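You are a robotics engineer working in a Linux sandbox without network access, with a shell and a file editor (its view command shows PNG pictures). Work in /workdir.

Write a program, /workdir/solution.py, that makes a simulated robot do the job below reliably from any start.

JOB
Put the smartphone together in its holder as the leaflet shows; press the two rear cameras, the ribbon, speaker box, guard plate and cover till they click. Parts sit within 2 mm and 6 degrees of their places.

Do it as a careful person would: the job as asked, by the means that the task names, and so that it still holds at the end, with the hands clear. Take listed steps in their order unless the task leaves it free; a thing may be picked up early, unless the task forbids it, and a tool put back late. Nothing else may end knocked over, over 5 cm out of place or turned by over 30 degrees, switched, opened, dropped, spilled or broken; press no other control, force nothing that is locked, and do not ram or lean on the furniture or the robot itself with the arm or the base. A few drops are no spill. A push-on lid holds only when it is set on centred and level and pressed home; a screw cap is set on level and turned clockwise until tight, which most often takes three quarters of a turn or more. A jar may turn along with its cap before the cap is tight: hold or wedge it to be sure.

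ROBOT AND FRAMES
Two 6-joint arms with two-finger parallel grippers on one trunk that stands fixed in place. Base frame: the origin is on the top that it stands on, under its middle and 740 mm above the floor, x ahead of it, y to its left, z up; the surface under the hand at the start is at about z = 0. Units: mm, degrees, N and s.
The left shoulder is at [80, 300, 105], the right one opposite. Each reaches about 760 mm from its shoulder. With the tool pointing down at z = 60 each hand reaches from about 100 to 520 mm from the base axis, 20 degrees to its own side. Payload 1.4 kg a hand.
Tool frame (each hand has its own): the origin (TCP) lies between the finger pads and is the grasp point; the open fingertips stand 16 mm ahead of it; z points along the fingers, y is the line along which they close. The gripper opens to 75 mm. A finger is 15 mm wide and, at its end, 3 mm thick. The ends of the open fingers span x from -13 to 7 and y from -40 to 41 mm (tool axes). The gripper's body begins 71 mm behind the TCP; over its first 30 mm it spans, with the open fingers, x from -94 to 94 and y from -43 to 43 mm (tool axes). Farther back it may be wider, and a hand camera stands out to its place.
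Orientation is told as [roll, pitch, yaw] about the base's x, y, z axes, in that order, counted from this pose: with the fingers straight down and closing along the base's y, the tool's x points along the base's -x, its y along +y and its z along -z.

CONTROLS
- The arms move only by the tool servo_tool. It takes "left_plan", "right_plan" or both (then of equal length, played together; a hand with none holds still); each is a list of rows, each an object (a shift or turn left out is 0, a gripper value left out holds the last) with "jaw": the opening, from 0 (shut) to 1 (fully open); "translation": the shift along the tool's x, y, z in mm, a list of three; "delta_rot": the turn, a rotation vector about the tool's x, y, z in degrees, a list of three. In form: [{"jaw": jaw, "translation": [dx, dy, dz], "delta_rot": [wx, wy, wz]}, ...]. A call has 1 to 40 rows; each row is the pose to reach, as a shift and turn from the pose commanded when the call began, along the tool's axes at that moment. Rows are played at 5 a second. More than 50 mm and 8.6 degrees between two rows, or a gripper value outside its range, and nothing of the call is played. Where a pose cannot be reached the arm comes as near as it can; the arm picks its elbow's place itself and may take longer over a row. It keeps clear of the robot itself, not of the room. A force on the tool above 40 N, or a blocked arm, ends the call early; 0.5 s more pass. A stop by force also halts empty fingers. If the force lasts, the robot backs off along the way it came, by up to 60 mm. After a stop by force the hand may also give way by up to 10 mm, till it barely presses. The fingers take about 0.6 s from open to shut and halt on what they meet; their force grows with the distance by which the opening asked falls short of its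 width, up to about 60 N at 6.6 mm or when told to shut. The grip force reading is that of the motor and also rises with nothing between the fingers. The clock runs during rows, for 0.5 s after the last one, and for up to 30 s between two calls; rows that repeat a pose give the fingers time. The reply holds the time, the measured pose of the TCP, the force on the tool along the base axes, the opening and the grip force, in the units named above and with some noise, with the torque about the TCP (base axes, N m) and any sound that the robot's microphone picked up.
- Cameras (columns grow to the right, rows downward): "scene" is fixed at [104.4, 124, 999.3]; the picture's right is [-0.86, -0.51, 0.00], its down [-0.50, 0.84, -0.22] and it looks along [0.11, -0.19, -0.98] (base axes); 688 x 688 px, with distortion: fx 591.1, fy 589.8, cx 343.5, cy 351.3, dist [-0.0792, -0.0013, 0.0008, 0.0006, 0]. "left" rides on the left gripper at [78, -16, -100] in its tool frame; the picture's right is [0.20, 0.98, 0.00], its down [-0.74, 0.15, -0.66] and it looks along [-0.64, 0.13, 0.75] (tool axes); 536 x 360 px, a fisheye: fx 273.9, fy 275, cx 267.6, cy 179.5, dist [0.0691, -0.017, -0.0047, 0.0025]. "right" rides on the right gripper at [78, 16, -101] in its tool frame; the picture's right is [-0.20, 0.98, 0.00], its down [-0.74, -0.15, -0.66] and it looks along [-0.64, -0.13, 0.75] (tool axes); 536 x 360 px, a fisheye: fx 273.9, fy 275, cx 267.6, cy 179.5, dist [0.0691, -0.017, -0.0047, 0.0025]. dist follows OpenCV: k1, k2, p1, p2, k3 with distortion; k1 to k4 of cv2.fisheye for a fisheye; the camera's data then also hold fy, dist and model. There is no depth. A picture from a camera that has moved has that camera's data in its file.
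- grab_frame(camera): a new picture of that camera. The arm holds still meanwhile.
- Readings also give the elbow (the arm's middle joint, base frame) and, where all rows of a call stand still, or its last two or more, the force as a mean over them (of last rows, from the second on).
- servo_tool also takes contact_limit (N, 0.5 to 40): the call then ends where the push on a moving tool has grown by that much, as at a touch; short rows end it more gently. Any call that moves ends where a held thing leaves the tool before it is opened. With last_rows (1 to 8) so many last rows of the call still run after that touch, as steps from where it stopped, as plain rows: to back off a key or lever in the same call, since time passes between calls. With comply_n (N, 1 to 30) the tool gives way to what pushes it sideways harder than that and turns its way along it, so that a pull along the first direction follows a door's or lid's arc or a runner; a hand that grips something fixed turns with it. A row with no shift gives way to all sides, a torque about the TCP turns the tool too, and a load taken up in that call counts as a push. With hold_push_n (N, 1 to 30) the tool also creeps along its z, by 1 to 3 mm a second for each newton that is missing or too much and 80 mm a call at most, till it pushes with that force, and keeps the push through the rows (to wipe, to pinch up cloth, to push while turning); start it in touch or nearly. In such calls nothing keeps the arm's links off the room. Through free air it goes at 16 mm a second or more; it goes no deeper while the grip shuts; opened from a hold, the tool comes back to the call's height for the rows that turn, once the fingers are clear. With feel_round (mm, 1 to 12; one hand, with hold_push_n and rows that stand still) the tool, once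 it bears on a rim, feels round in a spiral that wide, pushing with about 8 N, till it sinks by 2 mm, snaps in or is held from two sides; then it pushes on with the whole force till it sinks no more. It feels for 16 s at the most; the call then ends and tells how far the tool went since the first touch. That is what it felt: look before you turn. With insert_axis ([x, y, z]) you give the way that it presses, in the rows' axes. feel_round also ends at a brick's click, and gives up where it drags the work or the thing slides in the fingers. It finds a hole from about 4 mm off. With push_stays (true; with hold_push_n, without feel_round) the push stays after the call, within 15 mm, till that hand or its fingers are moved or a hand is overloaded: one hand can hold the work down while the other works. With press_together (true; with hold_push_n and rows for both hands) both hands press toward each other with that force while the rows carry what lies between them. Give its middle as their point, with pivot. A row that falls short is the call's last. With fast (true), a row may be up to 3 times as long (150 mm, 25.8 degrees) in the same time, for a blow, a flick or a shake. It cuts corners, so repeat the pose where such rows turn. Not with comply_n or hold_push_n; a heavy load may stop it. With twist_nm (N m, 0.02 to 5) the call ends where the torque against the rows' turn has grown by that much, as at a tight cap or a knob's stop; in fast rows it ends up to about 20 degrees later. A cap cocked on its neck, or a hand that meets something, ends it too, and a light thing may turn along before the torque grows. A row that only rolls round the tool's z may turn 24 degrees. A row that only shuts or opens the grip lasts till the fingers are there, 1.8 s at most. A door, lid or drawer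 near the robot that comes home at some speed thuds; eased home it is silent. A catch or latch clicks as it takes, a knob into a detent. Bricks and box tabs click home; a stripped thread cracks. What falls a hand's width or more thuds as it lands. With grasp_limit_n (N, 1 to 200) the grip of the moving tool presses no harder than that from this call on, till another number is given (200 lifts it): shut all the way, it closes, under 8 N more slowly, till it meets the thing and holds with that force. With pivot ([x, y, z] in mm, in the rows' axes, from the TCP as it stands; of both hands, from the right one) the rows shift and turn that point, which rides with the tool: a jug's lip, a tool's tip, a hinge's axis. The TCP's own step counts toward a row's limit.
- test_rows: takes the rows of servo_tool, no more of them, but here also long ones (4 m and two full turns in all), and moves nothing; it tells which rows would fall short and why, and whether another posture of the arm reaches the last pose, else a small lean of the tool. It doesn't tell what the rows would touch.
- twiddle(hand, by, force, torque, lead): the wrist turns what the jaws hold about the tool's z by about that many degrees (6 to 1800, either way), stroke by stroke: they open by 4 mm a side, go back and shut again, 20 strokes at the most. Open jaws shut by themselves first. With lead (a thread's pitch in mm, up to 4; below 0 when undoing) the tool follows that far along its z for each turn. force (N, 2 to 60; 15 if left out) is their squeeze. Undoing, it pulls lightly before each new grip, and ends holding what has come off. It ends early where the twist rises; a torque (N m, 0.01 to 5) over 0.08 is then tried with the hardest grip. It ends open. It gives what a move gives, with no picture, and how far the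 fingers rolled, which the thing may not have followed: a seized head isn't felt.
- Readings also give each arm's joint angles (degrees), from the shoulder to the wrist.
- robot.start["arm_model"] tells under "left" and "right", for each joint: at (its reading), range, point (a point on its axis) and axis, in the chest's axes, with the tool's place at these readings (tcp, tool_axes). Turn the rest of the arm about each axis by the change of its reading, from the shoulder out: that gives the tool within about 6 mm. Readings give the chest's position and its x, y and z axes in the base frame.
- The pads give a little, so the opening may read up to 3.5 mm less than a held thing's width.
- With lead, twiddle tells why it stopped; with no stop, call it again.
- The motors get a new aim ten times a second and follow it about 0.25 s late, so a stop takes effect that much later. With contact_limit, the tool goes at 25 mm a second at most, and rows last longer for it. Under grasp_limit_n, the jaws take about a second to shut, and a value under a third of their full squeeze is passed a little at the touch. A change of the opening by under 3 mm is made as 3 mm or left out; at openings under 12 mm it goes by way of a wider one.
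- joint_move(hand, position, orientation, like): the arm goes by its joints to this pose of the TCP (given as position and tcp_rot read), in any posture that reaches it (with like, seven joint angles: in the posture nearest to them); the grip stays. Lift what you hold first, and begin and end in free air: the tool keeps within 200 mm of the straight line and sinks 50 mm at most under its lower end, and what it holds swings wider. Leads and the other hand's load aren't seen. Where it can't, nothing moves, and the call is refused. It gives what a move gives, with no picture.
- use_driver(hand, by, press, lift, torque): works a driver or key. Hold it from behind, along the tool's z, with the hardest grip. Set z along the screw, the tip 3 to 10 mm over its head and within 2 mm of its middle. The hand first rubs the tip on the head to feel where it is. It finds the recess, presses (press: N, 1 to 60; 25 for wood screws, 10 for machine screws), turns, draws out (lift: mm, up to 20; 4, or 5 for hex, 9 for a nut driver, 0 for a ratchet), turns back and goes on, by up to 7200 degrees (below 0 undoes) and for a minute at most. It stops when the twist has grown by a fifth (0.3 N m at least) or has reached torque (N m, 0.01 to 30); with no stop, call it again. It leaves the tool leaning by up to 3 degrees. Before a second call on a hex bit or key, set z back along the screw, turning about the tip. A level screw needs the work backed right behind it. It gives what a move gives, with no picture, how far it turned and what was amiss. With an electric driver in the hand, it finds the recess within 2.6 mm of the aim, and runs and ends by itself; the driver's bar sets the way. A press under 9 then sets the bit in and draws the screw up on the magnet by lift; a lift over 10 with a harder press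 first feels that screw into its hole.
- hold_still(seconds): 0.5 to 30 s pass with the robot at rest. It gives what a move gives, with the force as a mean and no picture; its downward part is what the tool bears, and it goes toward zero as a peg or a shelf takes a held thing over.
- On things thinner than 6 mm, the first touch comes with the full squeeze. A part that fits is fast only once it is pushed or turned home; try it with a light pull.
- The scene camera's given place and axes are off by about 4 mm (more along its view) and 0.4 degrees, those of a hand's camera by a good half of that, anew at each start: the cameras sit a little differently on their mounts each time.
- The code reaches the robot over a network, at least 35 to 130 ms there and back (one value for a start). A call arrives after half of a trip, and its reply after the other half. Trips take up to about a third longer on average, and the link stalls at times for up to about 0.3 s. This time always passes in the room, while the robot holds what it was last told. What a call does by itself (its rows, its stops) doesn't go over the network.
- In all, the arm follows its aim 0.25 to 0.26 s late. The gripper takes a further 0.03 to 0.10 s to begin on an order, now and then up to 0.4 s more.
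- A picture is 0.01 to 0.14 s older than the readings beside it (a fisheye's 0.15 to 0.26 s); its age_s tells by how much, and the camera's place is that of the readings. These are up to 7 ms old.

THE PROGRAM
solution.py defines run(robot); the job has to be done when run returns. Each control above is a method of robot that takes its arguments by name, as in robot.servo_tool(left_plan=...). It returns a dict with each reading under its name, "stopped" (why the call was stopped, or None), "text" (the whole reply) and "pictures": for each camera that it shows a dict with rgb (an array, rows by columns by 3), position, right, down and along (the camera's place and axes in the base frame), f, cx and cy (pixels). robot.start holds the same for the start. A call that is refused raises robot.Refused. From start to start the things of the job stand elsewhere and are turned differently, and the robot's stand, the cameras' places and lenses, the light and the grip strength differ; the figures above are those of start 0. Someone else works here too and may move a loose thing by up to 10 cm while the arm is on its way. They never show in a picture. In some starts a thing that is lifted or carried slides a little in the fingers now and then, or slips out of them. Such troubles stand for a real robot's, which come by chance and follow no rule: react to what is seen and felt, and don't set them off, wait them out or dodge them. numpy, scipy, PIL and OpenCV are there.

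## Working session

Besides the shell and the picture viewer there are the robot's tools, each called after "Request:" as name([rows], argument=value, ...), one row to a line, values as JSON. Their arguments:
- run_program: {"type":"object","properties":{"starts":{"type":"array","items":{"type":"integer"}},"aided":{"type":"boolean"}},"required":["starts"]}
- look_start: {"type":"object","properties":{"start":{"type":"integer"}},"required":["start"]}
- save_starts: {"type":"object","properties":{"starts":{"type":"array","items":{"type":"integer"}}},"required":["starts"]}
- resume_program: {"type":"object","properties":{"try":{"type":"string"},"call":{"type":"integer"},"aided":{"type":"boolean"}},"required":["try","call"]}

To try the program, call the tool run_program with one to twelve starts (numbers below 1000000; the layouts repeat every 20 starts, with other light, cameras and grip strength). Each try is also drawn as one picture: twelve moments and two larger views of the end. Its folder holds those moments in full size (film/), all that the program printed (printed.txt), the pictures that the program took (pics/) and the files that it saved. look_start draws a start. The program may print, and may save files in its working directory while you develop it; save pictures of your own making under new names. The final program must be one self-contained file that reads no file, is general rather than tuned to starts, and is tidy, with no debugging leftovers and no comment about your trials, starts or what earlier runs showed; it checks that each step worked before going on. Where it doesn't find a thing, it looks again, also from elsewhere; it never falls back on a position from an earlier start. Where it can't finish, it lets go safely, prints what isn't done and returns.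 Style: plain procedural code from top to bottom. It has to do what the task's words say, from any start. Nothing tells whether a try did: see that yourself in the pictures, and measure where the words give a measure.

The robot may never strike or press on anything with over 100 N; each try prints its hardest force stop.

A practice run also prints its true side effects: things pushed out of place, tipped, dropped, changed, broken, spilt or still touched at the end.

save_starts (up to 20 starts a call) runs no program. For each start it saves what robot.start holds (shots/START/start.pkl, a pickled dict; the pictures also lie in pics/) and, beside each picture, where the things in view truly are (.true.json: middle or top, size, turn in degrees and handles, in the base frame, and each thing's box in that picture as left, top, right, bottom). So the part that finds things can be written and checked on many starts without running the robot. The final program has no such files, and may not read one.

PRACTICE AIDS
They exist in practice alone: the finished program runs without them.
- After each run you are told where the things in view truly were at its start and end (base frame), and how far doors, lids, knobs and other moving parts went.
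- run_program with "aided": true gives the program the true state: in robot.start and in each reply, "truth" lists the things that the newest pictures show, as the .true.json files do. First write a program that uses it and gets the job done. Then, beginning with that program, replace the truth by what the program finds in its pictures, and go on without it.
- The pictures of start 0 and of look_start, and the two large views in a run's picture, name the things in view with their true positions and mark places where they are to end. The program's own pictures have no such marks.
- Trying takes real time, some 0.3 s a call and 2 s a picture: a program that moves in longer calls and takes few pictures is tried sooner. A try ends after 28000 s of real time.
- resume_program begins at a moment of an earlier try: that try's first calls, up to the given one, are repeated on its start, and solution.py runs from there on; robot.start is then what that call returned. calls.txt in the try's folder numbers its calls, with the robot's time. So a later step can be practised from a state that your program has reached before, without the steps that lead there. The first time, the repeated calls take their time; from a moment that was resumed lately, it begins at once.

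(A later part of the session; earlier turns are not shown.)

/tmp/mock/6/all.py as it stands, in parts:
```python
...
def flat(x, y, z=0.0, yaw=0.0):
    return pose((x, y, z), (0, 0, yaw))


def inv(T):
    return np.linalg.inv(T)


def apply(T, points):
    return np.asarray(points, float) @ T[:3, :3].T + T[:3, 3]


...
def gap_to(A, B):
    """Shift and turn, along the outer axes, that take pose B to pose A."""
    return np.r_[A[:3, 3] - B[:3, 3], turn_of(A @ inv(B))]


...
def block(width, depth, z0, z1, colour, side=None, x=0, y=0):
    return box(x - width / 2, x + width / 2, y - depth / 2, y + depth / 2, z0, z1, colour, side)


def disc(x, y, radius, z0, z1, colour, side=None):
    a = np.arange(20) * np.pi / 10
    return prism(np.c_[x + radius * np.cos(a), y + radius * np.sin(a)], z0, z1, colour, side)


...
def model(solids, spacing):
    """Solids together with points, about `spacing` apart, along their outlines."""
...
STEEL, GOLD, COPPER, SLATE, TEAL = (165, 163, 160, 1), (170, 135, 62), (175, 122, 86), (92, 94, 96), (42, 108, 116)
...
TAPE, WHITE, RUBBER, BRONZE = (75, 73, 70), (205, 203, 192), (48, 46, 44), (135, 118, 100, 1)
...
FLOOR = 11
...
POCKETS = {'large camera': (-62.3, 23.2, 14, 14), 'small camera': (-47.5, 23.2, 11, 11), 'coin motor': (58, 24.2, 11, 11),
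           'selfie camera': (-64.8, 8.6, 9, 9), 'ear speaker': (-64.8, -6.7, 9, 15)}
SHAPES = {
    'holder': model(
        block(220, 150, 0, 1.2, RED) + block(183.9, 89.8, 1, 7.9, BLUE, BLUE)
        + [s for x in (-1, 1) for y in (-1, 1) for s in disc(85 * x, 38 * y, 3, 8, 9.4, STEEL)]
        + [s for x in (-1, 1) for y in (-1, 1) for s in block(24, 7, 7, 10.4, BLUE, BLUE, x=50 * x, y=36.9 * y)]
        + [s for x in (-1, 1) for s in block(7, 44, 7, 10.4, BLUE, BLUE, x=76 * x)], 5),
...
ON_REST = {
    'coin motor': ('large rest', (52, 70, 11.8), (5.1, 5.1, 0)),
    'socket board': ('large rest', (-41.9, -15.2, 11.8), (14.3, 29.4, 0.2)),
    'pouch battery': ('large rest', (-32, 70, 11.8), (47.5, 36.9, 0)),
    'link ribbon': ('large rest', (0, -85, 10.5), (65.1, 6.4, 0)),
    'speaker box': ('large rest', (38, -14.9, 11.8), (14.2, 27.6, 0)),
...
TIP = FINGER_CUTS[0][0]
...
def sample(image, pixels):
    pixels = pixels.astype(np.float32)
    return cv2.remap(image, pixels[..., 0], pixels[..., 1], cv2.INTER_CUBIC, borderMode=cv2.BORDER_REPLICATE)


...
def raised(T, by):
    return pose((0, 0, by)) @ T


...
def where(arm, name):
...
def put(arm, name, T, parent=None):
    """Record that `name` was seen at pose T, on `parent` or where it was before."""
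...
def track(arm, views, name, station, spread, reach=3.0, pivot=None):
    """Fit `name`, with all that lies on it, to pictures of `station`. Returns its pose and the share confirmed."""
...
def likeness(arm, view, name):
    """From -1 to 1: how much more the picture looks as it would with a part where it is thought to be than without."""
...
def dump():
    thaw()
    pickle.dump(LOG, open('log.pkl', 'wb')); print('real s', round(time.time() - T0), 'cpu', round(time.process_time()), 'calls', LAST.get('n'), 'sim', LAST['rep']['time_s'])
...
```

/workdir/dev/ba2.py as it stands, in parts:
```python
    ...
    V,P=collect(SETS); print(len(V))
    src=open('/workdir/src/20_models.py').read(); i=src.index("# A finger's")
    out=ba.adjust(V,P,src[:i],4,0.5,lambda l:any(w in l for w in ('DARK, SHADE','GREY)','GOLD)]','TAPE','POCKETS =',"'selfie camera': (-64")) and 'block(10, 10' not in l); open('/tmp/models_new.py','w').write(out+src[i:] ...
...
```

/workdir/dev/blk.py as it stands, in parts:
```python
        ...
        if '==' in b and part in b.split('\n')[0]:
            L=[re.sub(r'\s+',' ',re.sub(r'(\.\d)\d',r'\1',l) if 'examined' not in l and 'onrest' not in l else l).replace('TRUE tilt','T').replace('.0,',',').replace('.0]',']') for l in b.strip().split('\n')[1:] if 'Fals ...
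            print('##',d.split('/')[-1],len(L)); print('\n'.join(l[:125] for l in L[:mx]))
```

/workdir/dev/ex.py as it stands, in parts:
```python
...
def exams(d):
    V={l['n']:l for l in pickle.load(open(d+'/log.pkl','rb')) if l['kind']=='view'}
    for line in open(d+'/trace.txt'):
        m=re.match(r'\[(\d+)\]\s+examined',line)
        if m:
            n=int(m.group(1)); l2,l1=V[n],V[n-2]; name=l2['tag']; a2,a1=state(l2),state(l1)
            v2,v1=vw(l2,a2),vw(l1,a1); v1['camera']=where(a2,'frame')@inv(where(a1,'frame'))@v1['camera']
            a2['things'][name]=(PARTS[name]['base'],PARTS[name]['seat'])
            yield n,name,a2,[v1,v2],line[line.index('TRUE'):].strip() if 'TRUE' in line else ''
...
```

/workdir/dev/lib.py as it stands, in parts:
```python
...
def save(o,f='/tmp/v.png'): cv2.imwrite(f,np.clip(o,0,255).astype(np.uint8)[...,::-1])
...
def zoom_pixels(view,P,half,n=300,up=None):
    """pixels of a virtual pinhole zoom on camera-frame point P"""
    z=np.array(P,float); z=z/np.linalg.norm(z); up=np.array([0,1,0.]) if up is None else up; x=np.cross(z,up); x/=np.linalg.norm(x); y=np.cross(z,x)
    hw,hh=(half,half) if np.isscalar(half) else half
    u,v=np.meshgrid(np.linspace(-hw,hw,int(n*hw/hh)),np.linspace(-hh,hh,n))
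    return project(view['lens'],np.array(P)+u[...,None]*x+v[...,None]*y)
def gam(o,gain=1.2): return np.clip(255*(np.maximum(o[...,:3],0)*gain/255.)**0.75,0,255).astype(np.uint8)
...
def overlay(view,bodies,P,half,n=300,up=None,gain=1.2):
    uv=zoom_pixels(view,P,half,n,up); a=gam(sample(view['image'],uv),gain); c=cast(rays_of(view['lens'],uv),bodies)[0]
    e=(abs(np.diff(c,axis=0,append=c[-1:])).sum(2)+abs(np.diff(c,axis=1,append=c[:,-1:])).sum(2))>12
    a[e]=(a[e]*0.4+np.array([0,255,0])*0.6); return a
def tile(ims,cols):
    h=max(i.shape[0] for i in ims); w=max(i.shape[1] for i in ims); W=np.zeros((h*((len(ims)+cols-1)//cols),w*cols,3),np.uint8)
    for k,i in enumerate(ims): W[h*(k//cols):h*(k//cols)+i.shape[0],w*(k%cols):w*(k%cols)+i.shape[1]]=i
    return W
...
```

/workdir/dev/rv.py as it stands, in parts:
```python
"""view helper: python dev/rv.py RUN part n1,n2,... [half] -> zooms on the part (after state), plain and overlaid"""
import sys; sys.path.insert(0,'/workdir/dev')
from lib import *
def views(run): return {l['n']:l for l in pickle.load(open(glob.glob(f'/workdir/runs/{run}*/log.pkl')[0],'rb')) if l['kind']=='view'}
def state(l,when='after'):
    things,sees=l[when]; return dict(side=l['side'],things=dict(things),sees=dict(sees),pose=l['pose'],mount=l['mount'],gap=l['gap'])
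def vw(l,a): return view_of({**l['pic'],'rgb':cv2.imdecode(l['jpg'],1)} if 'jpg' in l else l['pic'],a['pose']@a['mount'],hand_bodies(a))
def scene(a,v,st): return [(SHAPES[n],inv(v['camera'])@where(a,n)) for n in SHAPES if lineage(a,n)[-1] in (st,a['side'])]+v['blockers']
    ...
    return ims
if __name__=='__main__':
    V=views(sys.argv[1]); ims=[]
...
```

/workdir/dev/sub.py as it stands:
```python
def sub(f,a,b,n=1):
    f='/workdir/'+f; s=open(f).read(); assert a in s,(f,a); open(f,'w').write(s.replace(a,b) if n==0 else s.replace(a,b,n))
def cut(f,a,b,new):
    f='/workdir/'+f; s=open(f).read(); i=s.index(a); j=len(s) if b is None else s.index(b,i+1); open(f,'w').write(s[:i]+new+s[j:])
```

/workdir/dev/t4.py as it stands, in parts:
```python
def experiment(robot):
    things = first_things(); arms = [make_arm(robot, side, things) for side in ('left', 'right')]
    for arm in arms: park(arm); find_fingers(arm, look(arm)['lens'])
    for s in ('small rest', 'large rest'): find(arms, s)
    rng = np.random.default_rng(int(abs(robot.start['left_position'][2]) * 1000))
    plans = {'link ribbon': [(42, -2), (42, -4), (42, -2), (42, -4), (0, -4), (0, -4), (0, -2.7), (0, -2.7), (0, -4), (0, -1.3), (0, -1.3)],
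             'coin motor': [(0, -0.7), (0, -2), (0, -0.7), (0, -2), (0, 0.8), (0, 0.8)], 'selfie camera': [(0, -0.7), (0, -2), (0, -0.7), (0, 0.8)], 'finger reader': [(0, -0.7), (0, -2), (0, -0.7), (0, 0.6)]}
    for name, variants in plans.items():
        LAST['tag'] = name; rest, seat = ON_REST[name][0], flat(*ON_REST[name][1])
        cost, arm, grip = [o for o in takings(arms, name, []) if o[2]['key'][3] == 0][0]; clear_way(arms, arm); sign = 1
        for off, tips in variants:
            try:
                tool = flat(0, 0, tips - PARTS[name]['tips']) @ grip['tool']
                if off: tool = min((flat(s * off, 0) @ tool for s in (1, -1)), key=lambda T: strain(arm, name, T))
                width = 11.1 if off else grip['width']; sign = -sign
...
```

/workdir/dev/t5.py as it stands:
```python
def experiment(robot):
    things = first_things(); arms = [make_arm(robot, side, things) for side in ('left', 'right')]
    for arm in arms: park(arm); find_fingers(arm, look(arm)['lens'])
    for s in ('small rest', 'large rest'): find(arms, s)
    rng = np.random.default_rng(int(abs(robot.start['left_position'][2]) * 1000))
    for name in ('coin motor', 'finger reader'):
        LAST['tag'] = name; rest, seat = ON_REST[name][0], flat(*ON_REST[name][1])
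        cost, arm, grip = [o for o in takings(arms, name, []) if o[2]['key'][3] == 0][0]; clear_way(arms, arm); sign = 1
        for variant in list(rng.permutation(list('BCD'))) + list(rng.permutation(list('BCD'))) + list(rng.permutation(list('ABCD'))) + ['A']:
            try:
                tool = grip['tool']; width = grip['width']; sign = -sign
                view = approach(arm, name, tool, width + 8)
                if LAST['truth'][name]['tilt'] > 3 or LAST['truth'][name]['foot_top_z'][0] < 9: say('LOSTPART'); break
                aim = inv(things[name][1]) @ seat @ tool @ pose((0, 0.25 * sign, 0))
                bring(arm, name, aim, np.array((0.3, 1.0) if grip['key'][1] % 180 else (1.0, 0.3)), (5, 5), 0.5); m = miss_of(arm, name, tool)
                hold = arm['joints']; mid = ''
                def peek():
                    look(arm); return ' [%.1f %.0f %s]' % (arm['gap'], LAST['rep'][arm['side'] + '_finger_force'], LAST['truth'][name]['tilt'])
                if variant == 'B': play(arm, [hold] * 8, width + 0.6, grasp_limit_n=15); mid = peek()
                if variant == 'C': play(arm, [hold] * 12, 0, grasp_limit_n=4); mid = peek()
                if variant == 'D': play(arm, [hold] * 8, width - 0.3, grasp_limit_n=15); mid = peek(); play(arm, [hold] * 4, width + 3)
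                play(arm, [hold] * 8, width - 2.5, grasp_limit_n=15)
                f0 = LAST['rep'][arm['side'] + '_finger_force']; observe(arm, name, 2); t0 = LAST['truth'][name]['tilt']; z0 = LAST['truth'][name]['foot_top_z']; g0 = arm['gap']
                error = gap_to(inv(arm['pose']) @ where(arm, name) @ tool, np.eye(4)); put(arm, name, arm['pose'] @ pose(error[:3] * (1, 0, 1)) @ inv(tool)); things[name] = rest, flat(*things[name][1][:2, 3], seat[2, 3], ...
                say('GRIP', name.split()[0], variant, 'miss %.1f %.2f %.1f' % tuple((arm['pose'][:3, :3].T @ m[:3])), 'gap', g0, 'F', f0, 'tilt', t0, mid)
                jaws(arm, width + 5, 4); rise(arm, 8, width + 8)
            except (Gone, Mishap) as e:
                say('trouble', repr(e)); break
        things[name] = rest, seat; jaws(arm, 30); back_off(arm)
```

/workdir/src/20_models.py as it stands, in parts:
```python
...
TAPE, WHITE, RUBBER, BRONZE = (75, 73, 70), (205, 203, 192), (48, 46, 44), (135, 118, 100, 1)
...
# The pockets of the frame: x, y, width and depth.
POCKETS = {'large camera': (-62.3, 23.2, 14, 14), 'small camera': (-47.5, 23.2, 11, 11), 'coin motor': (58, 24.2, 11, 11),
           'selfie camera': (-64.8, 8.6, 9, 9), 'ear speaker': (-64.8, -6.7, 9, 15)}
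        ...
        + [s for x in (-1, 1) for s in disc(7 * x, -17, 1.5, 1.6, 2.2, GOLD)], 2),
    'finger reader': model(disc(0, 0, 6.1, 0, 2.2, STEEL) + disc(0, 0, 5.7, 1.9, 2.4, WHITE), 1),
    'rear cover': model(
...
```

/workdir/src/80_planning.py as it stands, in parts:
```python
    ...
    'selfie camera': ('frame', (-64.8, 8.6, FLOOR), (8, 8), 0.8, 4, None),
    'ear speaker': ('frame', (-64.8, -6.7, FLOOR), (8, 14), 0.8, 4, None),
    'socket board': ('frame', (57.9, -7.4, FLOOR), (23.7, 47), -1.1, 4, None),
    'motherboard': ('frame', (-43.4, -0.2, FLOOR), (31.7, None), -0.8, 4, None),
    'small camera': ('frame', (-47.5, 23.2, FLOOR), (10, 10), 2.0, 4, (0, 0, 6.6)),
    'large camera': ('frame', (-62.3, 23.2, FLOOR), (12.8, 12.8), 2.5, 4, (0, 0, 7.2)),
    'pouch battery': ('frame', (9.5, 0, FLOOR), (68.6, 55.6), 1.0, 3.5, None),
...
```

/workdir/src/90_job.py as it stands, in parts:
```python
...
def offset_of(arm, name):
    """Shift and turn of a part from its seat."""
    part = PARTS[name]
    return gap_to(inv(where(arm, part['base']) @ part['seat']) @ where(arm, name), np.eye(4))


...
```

```bash
cd /workdir && cat > dev/onrest.py <<'EOF'
import sys,re; sys.path.insert(0,'/workdir/dev')
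from rv import *
def cases():
    for d in sorted(glob.glob('/workdir/runs/030*')+glob.glob('/workdir/runs/032*')):
        V=views(d.split('/')[-1]); got=0
        for n,l in V.items():
            if l['tag']!='finger reader' or 'after' not in l: continue
            a=state(l)
            if 'small rest' not in a['sees']: continue
            a['things']['finger reader']=('small rest',flat(*ON_REST['finger reader'][1]))
            tip=apply(a['pose'],(0,0,TIP)); P=where(a,'finger reader')[:3,3]
            if np.linalg.norm(tip[:2]-P[:2])<12 and 8<tip[2]-P[2]<35 and l['gap']>18:
                t=l['truth'].get('finger reader',{}); there=t.get('tilt')==0 and t['foot_top_z'][0]>=10.5 and t['foot_top_z'][0]<13
                if there and got: continue
                got+=there; yield d[-12:],n,there,a,vw(l,a)
if __name__=='__main__':
    ims=[]
    for d,n,there,a,v in cases():
        P=apply(inv(v['camera']),where(a,'finger reader')[:3,3]); T0=where(a,'finger reader')
        l0=likeness(a,v,'finger reader')
        T,sh=track(a,[v],'finger reader','small rest',(1,1,.01,.01,.01,3),6); put(a,'finger reader',T)
        print(d,n,there,'%.2f %.2f %.2f'%(sh,likeness(a,v,'finger reader'),l0),gap_to(T,T0)[:2].round(1))
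        ims.append(np.clip(sample(v['image'],zoom_pixels(v,P,14,170)),0,255).astype(np.uint8)); cv2.putText(ims[-1],d[-3:]+' %d'%n,(3,14),0,0.5,(255,255,0),1)
    save(tile(ims,6))
EOF
python dev/onrest.py
```

```text
030_start102 484 True 0.53 -0.04 -0.05 [0.2 0.7]
030_start103 456 True 0.59 0.08 0.09 [ 0.2 -0.2]
030_start106 445 True 0.51 0.31 0.29 [ 0.1 -0.1]
030_start107 563 True 0.53 0.39 0.40 [ 0.2 -0. ]
030_start110 425 True 0.57 0.26 0.35 [0.1 0.5]
030_start112 445 True 0.55 0.43 0.44 [0.4 0. ]
030_start113 454 True 0.50 0.16 0.14 [ 0.2 -0.1]
030_start119 505 True 0.48 0.41 0.38 [ 0.3 -0.1]
032_start200 162 True 0.53 -0.26 -0.32 [0.2 1.3]
032_start208 168 True 0.67 0.33 0.33 [-0.2  0.1]
032_start208 285 False 0.41 -0.32 -0.38 [ 0.2 -1.7]
032_start210 166 True 0.80 0.28 0.27 [-0.   0.3]
032_start214 164 True 0.63 0.36 0.36 [-0.1 -0. ]
032_start216 164 True 0.43 -0.17 -0.12 [-0.7 -0.4]
032_start216 248 False 0.27 -0.31 -0.36 [-2.1 -0.6]
```

View /tmp/v.png

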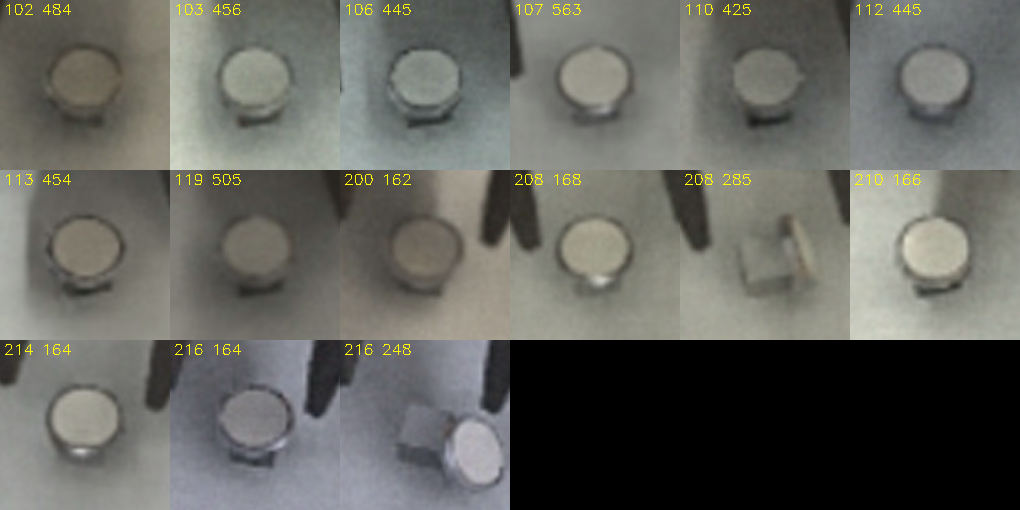

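```bash
cd /workdir && cat > /tmp/e.py <<'EOF'
import sys; sys.path.insert(0,'/workdir/dev')
from onrest import *
import lib
C=list(cases())
for r0,r1,rim,side,top in [(6.1,5.7,STEEL,None,WHITE),(6.15,5.55,(80,80,78),(140,138,135,1),(190,187,178)),(6.15,5.55,(80,80,78),(120,118,115,1),(175,173,165)),(6.2,5.6,(60,60,58),(120,118,115,1),(180,178,170)),(6.1,5.6,(60,60,58),(110,110,108),(180,178,170)),(6.1,5.4,(80,80,78),(120,118,115,1),(180,178,170))]:
    SHAPES['finger reader']=model(disc(0,0,r0,0,2.2,rim,side)+disc(0,0,r1,1.9,2.4,top),1); out=[]; S=[]
    for d,n,there,a,v in C:
        a={**a,'things':dict(a['things'])}; T0=where(a,'finger reader')
        T,sh=track(a,[v],'finger reader','small rest',(1,1,.01,.01,.01,3),6); put(a,'finger reader',T)
        out.append((not there,'%s%.2f/%.2f'%('' if there else '*',sh,likeness(a,v,'finger reader')))); 
        if there: S.append(gap_to(T,T0)[:2])
    print(r0,r1,rim,side,top,'sd',np.std(S,0).round(2)); print('   ',' '.join(o[1] for o in sorted(out,key=lambda o:o[0])))
EOF
python /tmp/e.py
```

```text
6.1 5.7 (165, 163, 160, 1) None (205, 203, 192) sd [0.28 0.44]
    0.53/-0.04 0.59/0.08 0.51/0.31 0.53/0.39 0.57/0.26 0.55/0.43 0.50/0.16 0.48/0.41 0.53/-0.26 0.67/0.33 0.80/0.28 0.63/0.36 0.43/-0.17 *0.41/-0.32 *0.27/-0.31
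6.15 5.55 (80, 80, 78) (140, 138, 135, 1) (190, 187, 178) sd [0.1  0.19]
    0.84/0.23 0.90/0.31 0.92/0.34 0.94/0.42 0.90/0.26 0.96/0.38 0.94/0.36 0.88/0.31 0.84/-0.00 0.94/0.37 0.94/0.30 1.00/0.35 0.88/0.20 *0.37/-0.14 *0.32/-0.19
6.15 5.55 (80, 80, 78) (120, 118, 115, 1) (175, 173, 165) sd [0.13 0.21]
    0.84/0.16 0.90/0.25 0.86/0.16 0.94/0.26 0.88/0.03 0.94/0.20 0.92/0.27 0.82/0.02 0.82/0.11 0.94/0.28 0.92/0.25 1.00/0.26 0.82/0.22 *0.39/-0.05 *0.36/-0.02
6.2 5.6 (60, 60, 58) (120, 118, 115, 1) (180, 178, 170) sd [0.11 0.2 ]
    0.84/0.15 0.90/0.25 0.86/0.18 0.92/0.32 0.90/0.05 0.98/0.25 0.92/0.29 0.86/0.06 0.80/0.07 0.90/0.34 0.92/0.29 1.00/0.34 0.82/0.19 *0.33/-0.09 *0.38/-0.07
6.1 5.6 (60, 60, 58) (110, 110, 108) (180, 178, 170) sd [0.1  0.23]
    0.84/0.14 0.87/0.23 0.91/0.16 0.93/0.35 0.91/-0.00 0.96/0.27 0.96/0.27 0.89/0.03 0.87/0.03 0.91/0.32 0.93/0.27 0.96/0.31 0.80/0.18 *0.32/-0.11 *0.33/-0.09
6.1 5.4 (80, 80, 78) (120, 118, 115, 1) (180, 178, 170) sd [0.14 0.21]
    0.84/0.18 0.88/0.25 0.84/0.18 0.86/0.28 0.88/0.10 0.92/0.21 0.94/0.27 0.76/0.04 0.86/0.07 0.92/0.28 0.78/0.30 0.98/0.28 0.86/0.19 *0.41/-0.11 *0.34/-0.06
```

```bash
cd /workdir && python - <<'EOF'
import sys; sys.path.insert(0,'dev')
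from sub import *
sub('src/20_models.py',"model(disc(0, 0, 6.1, 0, 2.2, STEEL) + disc(0, 0, 5.7, 1.9, 2.4, WHITE), 1)","model(disc(0, 0, 6.15, 0, 2.2, TAPE, (140, 138, 135, 1)) + disc(0, 0, 5.55, 1.9, 2.4, (190, 187, 178)), 1)")
EOF
cat dev/ex.py | head -30; cat > /tmp/e.py <<'EOF'
import sys; sys.path.insert(0,'/workdir/dev')
from rv import *
from ex import exams
ims=[]
for d in sorted(glob.glob('/workdir/runs/030*'))[:9]:
    for n,name,a,vs,tr in exams(d):
        if name=='coin motor':
            for v in vs:
                P=apply(inv(v['camera']),where(a,name)[:3,3])
                ims.append(gam(sample(v['image'],zoom_pixels(v,P,10,170)),1.5).copy()); cv2.putText(ims[-1],d[-3:]+' %d'%n,(3,14),0,0.5,(255,255,0),1)
            break
save(tile(ims,6))
EOF
python /tmp/e.py; for p in coin selfie "small cam"; do grep -h -A14 "== $p" runs/030*/trace.txt | awk '/==/{f=($0~p)} f&&/examined/{print}' p="$p" | cut -c1-120 | sed 's/TRUE tilt//; s/examined//' | tr -s ' '; echo; done
```

```text
import sys,re; sys.path.insert(0,'/workdir/dev')
from rv import *
def exams(d):
    V={l['n']:l for l in pickle.load(open(d+'/log.pkl','rb')) if l['kind']=='view'}
    for line in open(d+'/trace.txt'):
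        m=re.match(r'\[(\d+)\]\s+examined',line)
        if m:
            n=int(m.group(1)); l2,l1=V[n],V[n-2]; name=l2['tag']; a2,a1=state(l2),state(l1)
            v2,v1=vw(l2,a2),vw(l1,a1); v1['camera']=where(a2,'frame')@inv(where(a1,'frame'))@v1['camera']
            a2['things'][name]=(PARTS[name]['base'],PARTS[name]['seat'])
            yield n,name,a2,[v1,v2],line[line.index('TRUE'):].strip() if 'TRUE' in line else ''
if __name__=='__main__':
  for d in sorted(sum([glob.glob(f'/workdir/runs/{r}*') for r in sys.argv[1:]],[])):
    print(d)
    for n,name,a,vs,tr in exams(d):
        out=''
        for spread in ((1,1,0.01,0.01,0.01,3),(1,1,1,0.01,0.01,3)):
            b={**a,'things':dict(a['things'])}
            T,sh=track(b,vs,name,'holder',spread,4); put(b,name,T); o=offset_of(b,name); out+=' %.2f %-28s'%(sh,o[[0,1,2,5]])
        print('%4d %-14s'%(n,name),out,tr)
[67] 0.48 0.51 [ 0.08 0.01 0.01 -0.03 -0. 0. ] 0 z [11.0, 14.0] yaw -3.0
[71] 0.47 0.56 [ 0.17 0.18 0.01 -0.04 0.04 0. ] 0 z [11.0, 14.0] yaw 0.0
[55] 0.35 0.46 [ 0.64 0.24 -0.02 -0.05 -0. 0. ] 0 z [11.0, 14.0] yaw -3.0
[69] 0.48 0.47 [ 0.16 -0.09 -0.03 -0.06 -0. 0. ] 0 z [11.0, 14.0] yaw -3.0
[55] 0.52 0.56 [ 0.09 0.11 0.01 -0.03 0.02 0. ] 0 z [11.0, 14.0] yaw -11.0
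[57] 0.51 0.51 [ 0.42 0.52 0.03 -0.01 -0.04 0. ] 0 z [11.0, 14.0] yaw 1.0
[53] 0.44 0.48 [ 1.11 0.72 0.01 0.01 -0.07 -0. ] 0 z [11.0, 14.0] yaw 3.0
[67] 0.47 0.43 [ 0.2 0.08 -0.02 -0.04 -0.01 0. ] 0 z [11.0, 14.0] yaw 2.0
[58] 0.45 0.46 [ 0.75 0.26 -0.02 0.02 -0.07 -0. ] 0 z [11.0, 14.0] yaw 3.0
[72] 0.47 0.44 [ 0.24 -0.07 -0.03 -0.01 -0.05 0. ] 0 z [11.0, 14.0] yaw 3.0
[61] 0.42 0.57 [0.12 0.38 0.01 0.01 0.05 0. ] 0 z [11.0, 14.0] yaw -1.0
[54] 0.57 0.54 [-0.45 0.06 -0.03 -0.05 0.06 0. ] 0 z [11.0, 14.0] yaw -2.0
[51] 0.47 0.45 [ 0.13 0.28 0. -0. -0. 0. ] 0 z [11.0, 14.0] yaw 0.0
[57] 0.45 0.56 [-0.34 0.51 0.02 0.02 0.03 0. ] 0 z [11.0, 14.0] yaw 1.0
[51] 0.44 0.46 [ 0.65 0.55 -0.01 -0.01 -0.02 0. ] 0 z [11.0, 14.0] yaw 1.0
[65] 0.49 0.44 [-0.21 0.3 -0.03 -0.01 0.04 0. ] 0 z [11.0, 14.0] yaw 1.0

[92] 0.82 0.45 [ 0.81 -0.5 -0.04 0.05 -0.21 -0.35] 0 z [11.0, 14.0] yaw 0.0
[106] 0.84 0.45 [ 0.18 -0.32 -0. 0.05 -0.03 0.53] 0 z [11.0, 14.0] yaw 0.0
[100] 0.94 0.51 [-0.12 0.38 -0.03 -0.01 -0.19 -0.62] 0 z [11.0, 14.0] yaw 0.0
[102] 0.95 0.56 [-0.45 0.19 -0.05 0.05 -0.06 -0.5 ] 0 z [11.0, 14.0] yaw -2.0
[89] 0.67 0.57 [ 0.35 -0.36 0.06 0.04 -0.02 0.27] 0 z [11.0, 14.0] yaw 0.0
[88] 0.88 0.52 [-0.02 0.23 0.05 -0.15 0.03 -0.66] 0 z [11.0, 14.0] yaw 0.0
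[90] 0.87 0.57 [-0.01 0.39 -0.03 -0.04 0.04 0.04] 0 z [11.0, 14.0] yaw 0.0
[111] 0.94 0.52 [-0.32 0.19 -0.03 0.02 -0.12 0.06] 0 z [11.0, 14.0] yaw 0.0
[104] 0.78 0.50 [ 0.22 -0.31 0. 0.07 -0.15 -0.76] 0 z [11.0, 14.0] yaw 0.0
[87] 0.91 0.57 [-0.11 0.28 -0.05 -0.08 -0.07 0.34] 0 z [11.0, 14.0] yaw 1.0
[92] 0.88 0.51 [ 0.05 0.23 0.01 -0.08 -0. -0.69] 0 z [11.0, 14.0] yaw 0.0
[84] 0.87 0.49 [ 0.04 0.05 -0.03 -0.04 0.01 0.36] 0 z [11.0, 14.0] yaw 0.0
[100] 1.00 0.58 [-0.21 0.24 -0.05 -0.04 -0.06 0.3 ] 0 z [11.0, 14.0] yaw 0.0

[231] 0.33 0.52 [ 1.12 0.15 1.08 -0.03 -0.03 -2.09] 0 z [13.0, 19.0] yaw 0.0
[245] 0.55 0.59 [-0.44 -0.19 1.3 0.15 0.18 1.8 ] 0 z [13.0, 19.0] yaw 2.0
[250] 0.77 0.52 [ 0.45 -0.86 1.93 -0.24 -0.11 -1.73] 0 z [13.0, 19.0] yaw -1.0
[236] 0.68 0.48 [-0.41 0.19 0.91 0.02 -0.06 -0.5 ] 0 z [13.0, 19.0] yaw 0.0
[241] 0.64 0.52 [-0.24 -0.1 1.33 0.1 0.2 0.02] 0 z [13.0, 19.0] yaw 0.0
[290] 0.60 0.61 [-0.45 0.39 1.2 0.24 0.11 1.39] 0 z [13.0, 19.0] yaw 0.0
[250] 0.62 0.62 [-0.16 0.51 0.99 0.11 -0.05 -0.77] 0 z [13.0, 19.0] yaw 0.0
[235] 0.76 0.52 [-0.33 0.16 1.06 0.14 -0.02 1.38] 0 z [13.0, 19.0] yaw 2.0
[218] 0.53 0.65 [-0.35 -0.38 1.31 -0.04 0.04 -1.66] 0 z [13.0, 19.0] yaw -1.0
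[214] 0.73 0.54 [ 0.04 -0.49 1.6 -0.1 -0.06 0.85] 0 z [13.0, 19.0] yaw 1.0
[215] 0.56 0.60 [-0.16 0.13 1.01 0.08 0.14 -0.44] 0 z [13.0, 19.0] yaw 0.0
[207] 0.39 0.58 [-0.49 0.53 0.94 0.12 -0.02 0.44] 0 z [13.0, 19.0] yaw 0.0
[255] 0.56 0.44 [ 1.03 -1.19 2.47 -0.1 0.05 -0.67] 0 z [13.0, 19.0] yaw 0.0
[271] 0.52 0.65 [-0.51 0.15 1.97 0.04 -0.04 4.11] 0 z [13.0, 19.0] yaw 4.0
```

View /tmp/v.png

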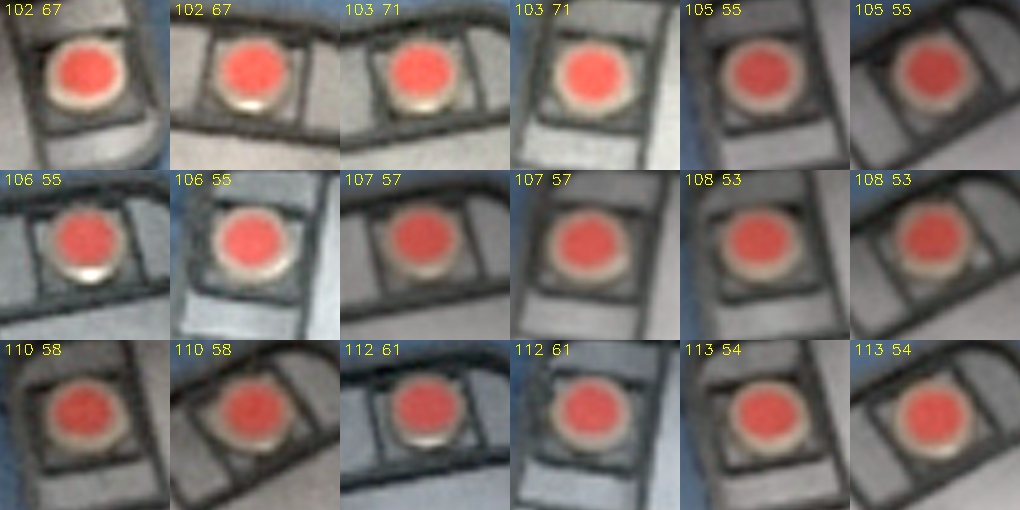

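```bash
cd /workdir && cat > /tmp/e.py <<'EOF'
import sys; sys.path.insert(0,'/workdir/dev')
from rv import *
from ex import exams
E=[]
for d in sorted(glob.glob('/workdir/runs/030*')+glob.glob('/workdir/runs/029*')):
    for n,name,a,vs,tr in exams(d):
        if name in ('coin motor','selfie camera','small camera','large camera','ear speaker'): E.append((d[-3:],n,name,a,vs,tr))
pickle.dump(E,open('/tmp/E.pkl','wb'))
ims=[]
for d,n,name,a,vs,tr in [e for e in E if e[2]=='small camera'][6:12]:
    for v in vs:
        P=apply(inv(v['camera']),where(a,name)[:3,3]+(0,0,3))
        ims.append(gam(sample(v['image'],zoom_pixels(v,P,12,170)),2).copy()); cv2.putText(ims[-1],d+' %d'%n,(3,14),0,0.5,(255,255,0),1)
    put(a,name,raised(where(a,name),1.2))
    ims.append(overlay(v,scene(a,v,'holder'),P,12,170,gain=2))
save(tile(ims,6))
EOF
python /tmp/e.py
```

```text
(no output)
```

View /tmp/v.png

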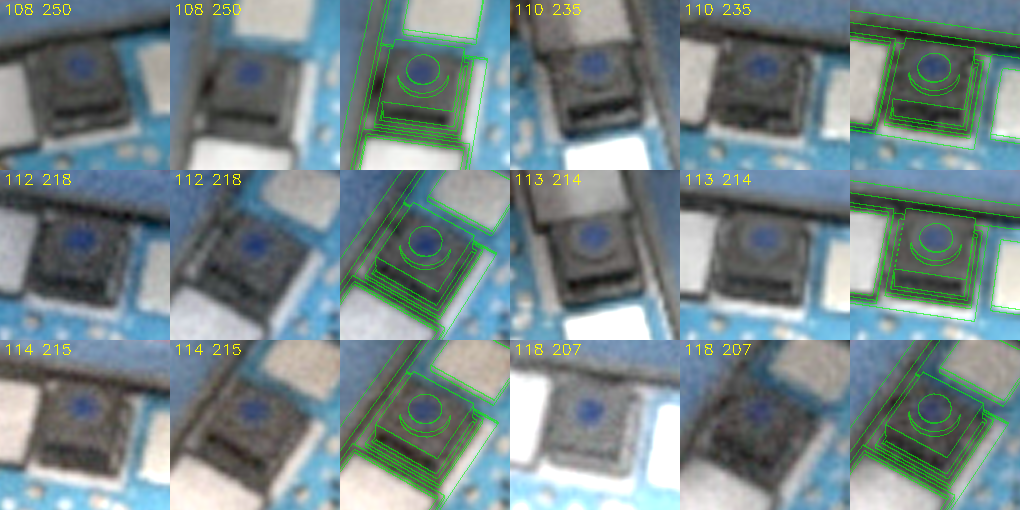

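```bash
cd /workdir && cat > /tmp/e.py <<'EOF'
import sys; sys.path.insert(0,'/workdir/dev')
from rv import *
E=pickle.load(open('/tmp/E.pkl','rb'))
F0=SHAPES['frame']['solids']
def test(name,z=0,zs=0.1):
    for reach in (3,4):
        O=[]
        for d,n,nm,a,vs,tr in E:
            if nm!=name or 'tilt 0' not in tr: continue
            a={**a,'things':dict(a['things'])}; put(a,name,raised(where(a,name),z))
            T,sh=track(a,vs,name,'holder',(1,1,zs,.5,.5,3),reach); put(a,name,T); O.append(np.r_[sh,np.mean([likeness(a,v,name) for v in vs]),offset_of(a,name)[[0,1,2,5]]])
        O=np.array(O); print('  %-13s'%name,reach,'share %.2f/%.2f like %.2f'%(O[:,0].mean(),O[:,0].min(),O[:,1].min()),'mean',O[:,2:].mean(0).round(2),'sd',O[:,2:].std(0).round(2),'worst',np.sort(abs(O[:,2:4]).max(1))[-4:].round(2))
if __name__=='__main__':
  for floor,rim,r in [(None,BRONZE,3.7),((100,98,96),(165,145,125,1),3.7),((100,98,96),(165,145,125),3.8),((85,83,82),(150,135,115),3.6)]:
    print(floor,rim,r)
    SHAPES['frame']=model(F0+([] if floor is None else [s for x,y,w,h in POCKETS.values() for s in block(w,h,FLOOR,FLOOR+0.05,floor,x=x,y=y)]),2.5)
    SHAPES['coin motor']=model(disc(0,0,5,0,2.6,rim,rim)+disc(0,0,r,2.2,2.7,(190,60,52)),1)
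    test('coin motor'); test('selfie camera')
  for z,zs in ((1,0.4),(1.3,0.4),(1.3,0.15)): print(z,zs); test('small camera',z,zs); test('large camera',z,zs)
EOF
python /tmp/e.py
```

```text
None (135, 118, 100, 1) 3.7
  coin motor    3 share 0.49/0.37 like 0.43 mean [ 0.07  0.21 -0.01  0.  ] sd [0.32 0.2  0.02 0.  ] worst [0.43 0.47 0.52 1.01]
  coin motor    4 share 0.50/0.38 like 0.43 mean [ 0.16  0.28 -0.01  0.  ] sd [0.46 0.23 0.02 0.  ] worst [0.68 0.74 0.76 1.09]
  selfie camera 3 share 0.88/0.77 like 0.43 mean [ 0.03  0.07 -0.01 -0.29] sd [0.26 0.28 0.05 0.5 ] worst [0.38 0.41 0.44 0.64]
  selfie camera 4 share 0.88/0.70 like 0.44 mean [ 0.05  0.06 -0.01 -0.16] sd [0.32 0.3  0.04 0.5 ] worst [0.39 0.44 0.51 0.84]
(100, 98, 96) (165, 145, 125, 1) 3.7
  coin motor    3 share 0.71/0.60 like 0.47 mean [-0.17  0.31 -0.02  0.  ] sd [0.3  0.27 0.02 0.  ] worst [0.61 0.66 0.73 0.8 ]
  coin motor    4 share 0.69/0.53 like 0.46 mean [-0.16  0.32 -0.02  0.  ] sd [0.4  0.3  0.01 0.  ] worst [0.7  0.76 0.79 0.81]
  selfie camera 3 share 0.90/0.84 like 0.40 mean [ 0.08  0.04  0.02 -0.27] sd [0.2  0.28 0.06 0.76] worst [0.37 0.37 0.39 0.42]
  selfie camera 4 share 0.90/0.84 like 0.40 mean [ 0.08  0.04  0.01 -0.24] sd [0.21 0.29 0.06 0.72] worst [0.37 0.4  0.42 0.46]
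(100, 98, 96) (165, 145, 125) 3.8
  coin motor    3 share 0.58/0.48 like 0.43 mean [-0.11  0.02 -0.02  0.  ] sd [0.26 0.3  0.02 0.  ] worst [0.4  0.43 0.67 0.71]
  coin motor    4 share 0.60/0.47 like 0.42 mean [-0.11  0.04 -0.02  0.  ] sd [0.34 0.29 0.02 0.  ] worst [0.51 0.58 0.67 0.72]
  selfie camera 3 share 0.90/0.84 like 0.40 mean [ 0.08  0.04  0.02 -0.27] sd [0.2  0.28 0.06 0.76] worst [0.37 0.37 0.39 0.42]
  selfie camera 4 share 0.90/0.84 like 0.40 mean [ 0.08  0.04  0.01 -0.24] sd [0.21 0.29 0.06 0.72] worst [0.37 0.4  0.42 0.46]
(85, 83, 82) (150, 135, 115) 3.6
  coin motor    3 share 0.78/0.68 like 0.52 mean [-0.07  0.14 -0.02  0.  ] sd [0.31 0.28 0.02 0.  ] worst [0.51 0.52 0.59 0.65]
  coin motor    4 share 0.77/0.60 like 0.52 mean [-0.08  0.15 -0.02  0.  ] sd [0.35 0.28 0.02 0.  ] worst [0.53 0.57 0.65 0.65]
  selfie camera 3 share 0.90/0.84 like 0.40 mean [ 0.1   0.04  0.03 -0.17] sd [0.18 0.28 0.07 0.82] worst [0.36 0.36 0.38 0.43]
  selfie camera 4 share 0.89/0.84 like 0.40 mean [ 0.11  0.04  0.03 -0.21] sd [0.18 0.3  0.07 0.75] worst [0.36 0.37 0.41 0.46]
1 0.4
  small camera  3 share 0.52/0.28 like 0.24 mean [ 0.08 -0.37  1.61  0.15] sd [0.46 0.49 0.55 1.23] worst [0.83 0.83 0.86 1.04]
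  small camera  4 share 0.47/0.22 like 0.23 mean [ 0.11 -0.51  1.69  0.44] sd [0.55 0.59 0.6  1.44] worst [1.09 1.09 1.11 1.29]
  large camera  3 share 0.74/0.70 like 0.34 mean [ 0.05  0.07  1.28 -0.56] sd [0.16 0.12 0.14 0.91] worst [0.24 0.25 0.32 0.33]
  large camera  4 share 0.74/0.70 like 0.34 mean [ 0.06  0.08  1.28 -0.6 ] sd [0.16 0.13 0.15 0.99] worst [0.24 0.25 0.34 0.34]
1.3 0.4
  small camera  3 share 0.54/0.32 like 0.24 mean [ 0.1  -0.42  1.75  0.18] sd [0.48 0.44 0.51 1.3 ] worst [0.82 0.87 0.94 1.05]
  small camera  4 share 0.49/0.28 like 0.23 mean [ 0.17 -0.58  1.89  0.57] sd [0.59 0.56 0.59 1.49] worst [1.15 1.16 1.16 1.3 ]
  large camera  3 share 0.74/0.69 like 0.33 mean [ 0.06  0.07  1.31 -0.54] sd [0.16 0.12 0.14 0.91] worst [0.25 0.26 0.32 0.33]
  large camera  4 share 0.74/0.69 like 0.33 mean [ 0.06  0.07  1.31 -0.6 ] sd [0.16 0.12 0.15 0.98] worst [0.25 0.26 0.33 0.33]
1.3 0.15
  small camera  3 share 0.52/0.32 like 0.25 mean [ 0.03 -0.23  1.39  0.23] sd [0.34 0.36 0.1  1.31] worst [0.69 0.73 0.88 0.91]
  small camera  4 share 0.48/0.36 like 0.22 mean [ 0.01 -0.29  1.39  0.49] sd [0.44 0.47 0.11 1.44] worst [0.83 1.08 1.17 1.19]
  large camera  3 share 0.74/0.70 like 0.34 mean [ 0.05  0.06  1.31 -0.52] sd [0.16 0.11 0.08 0.92] worst [0.23 0.25 0.27 0.34]
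  large camera  4 share 0.74/0.71 like 0.34 mean [ 0.05  0.07  1.31 -0.6 ] sd [0.16 0.11 0.09 0.98] worst [0.23 0.25 0.28 0.34]
```

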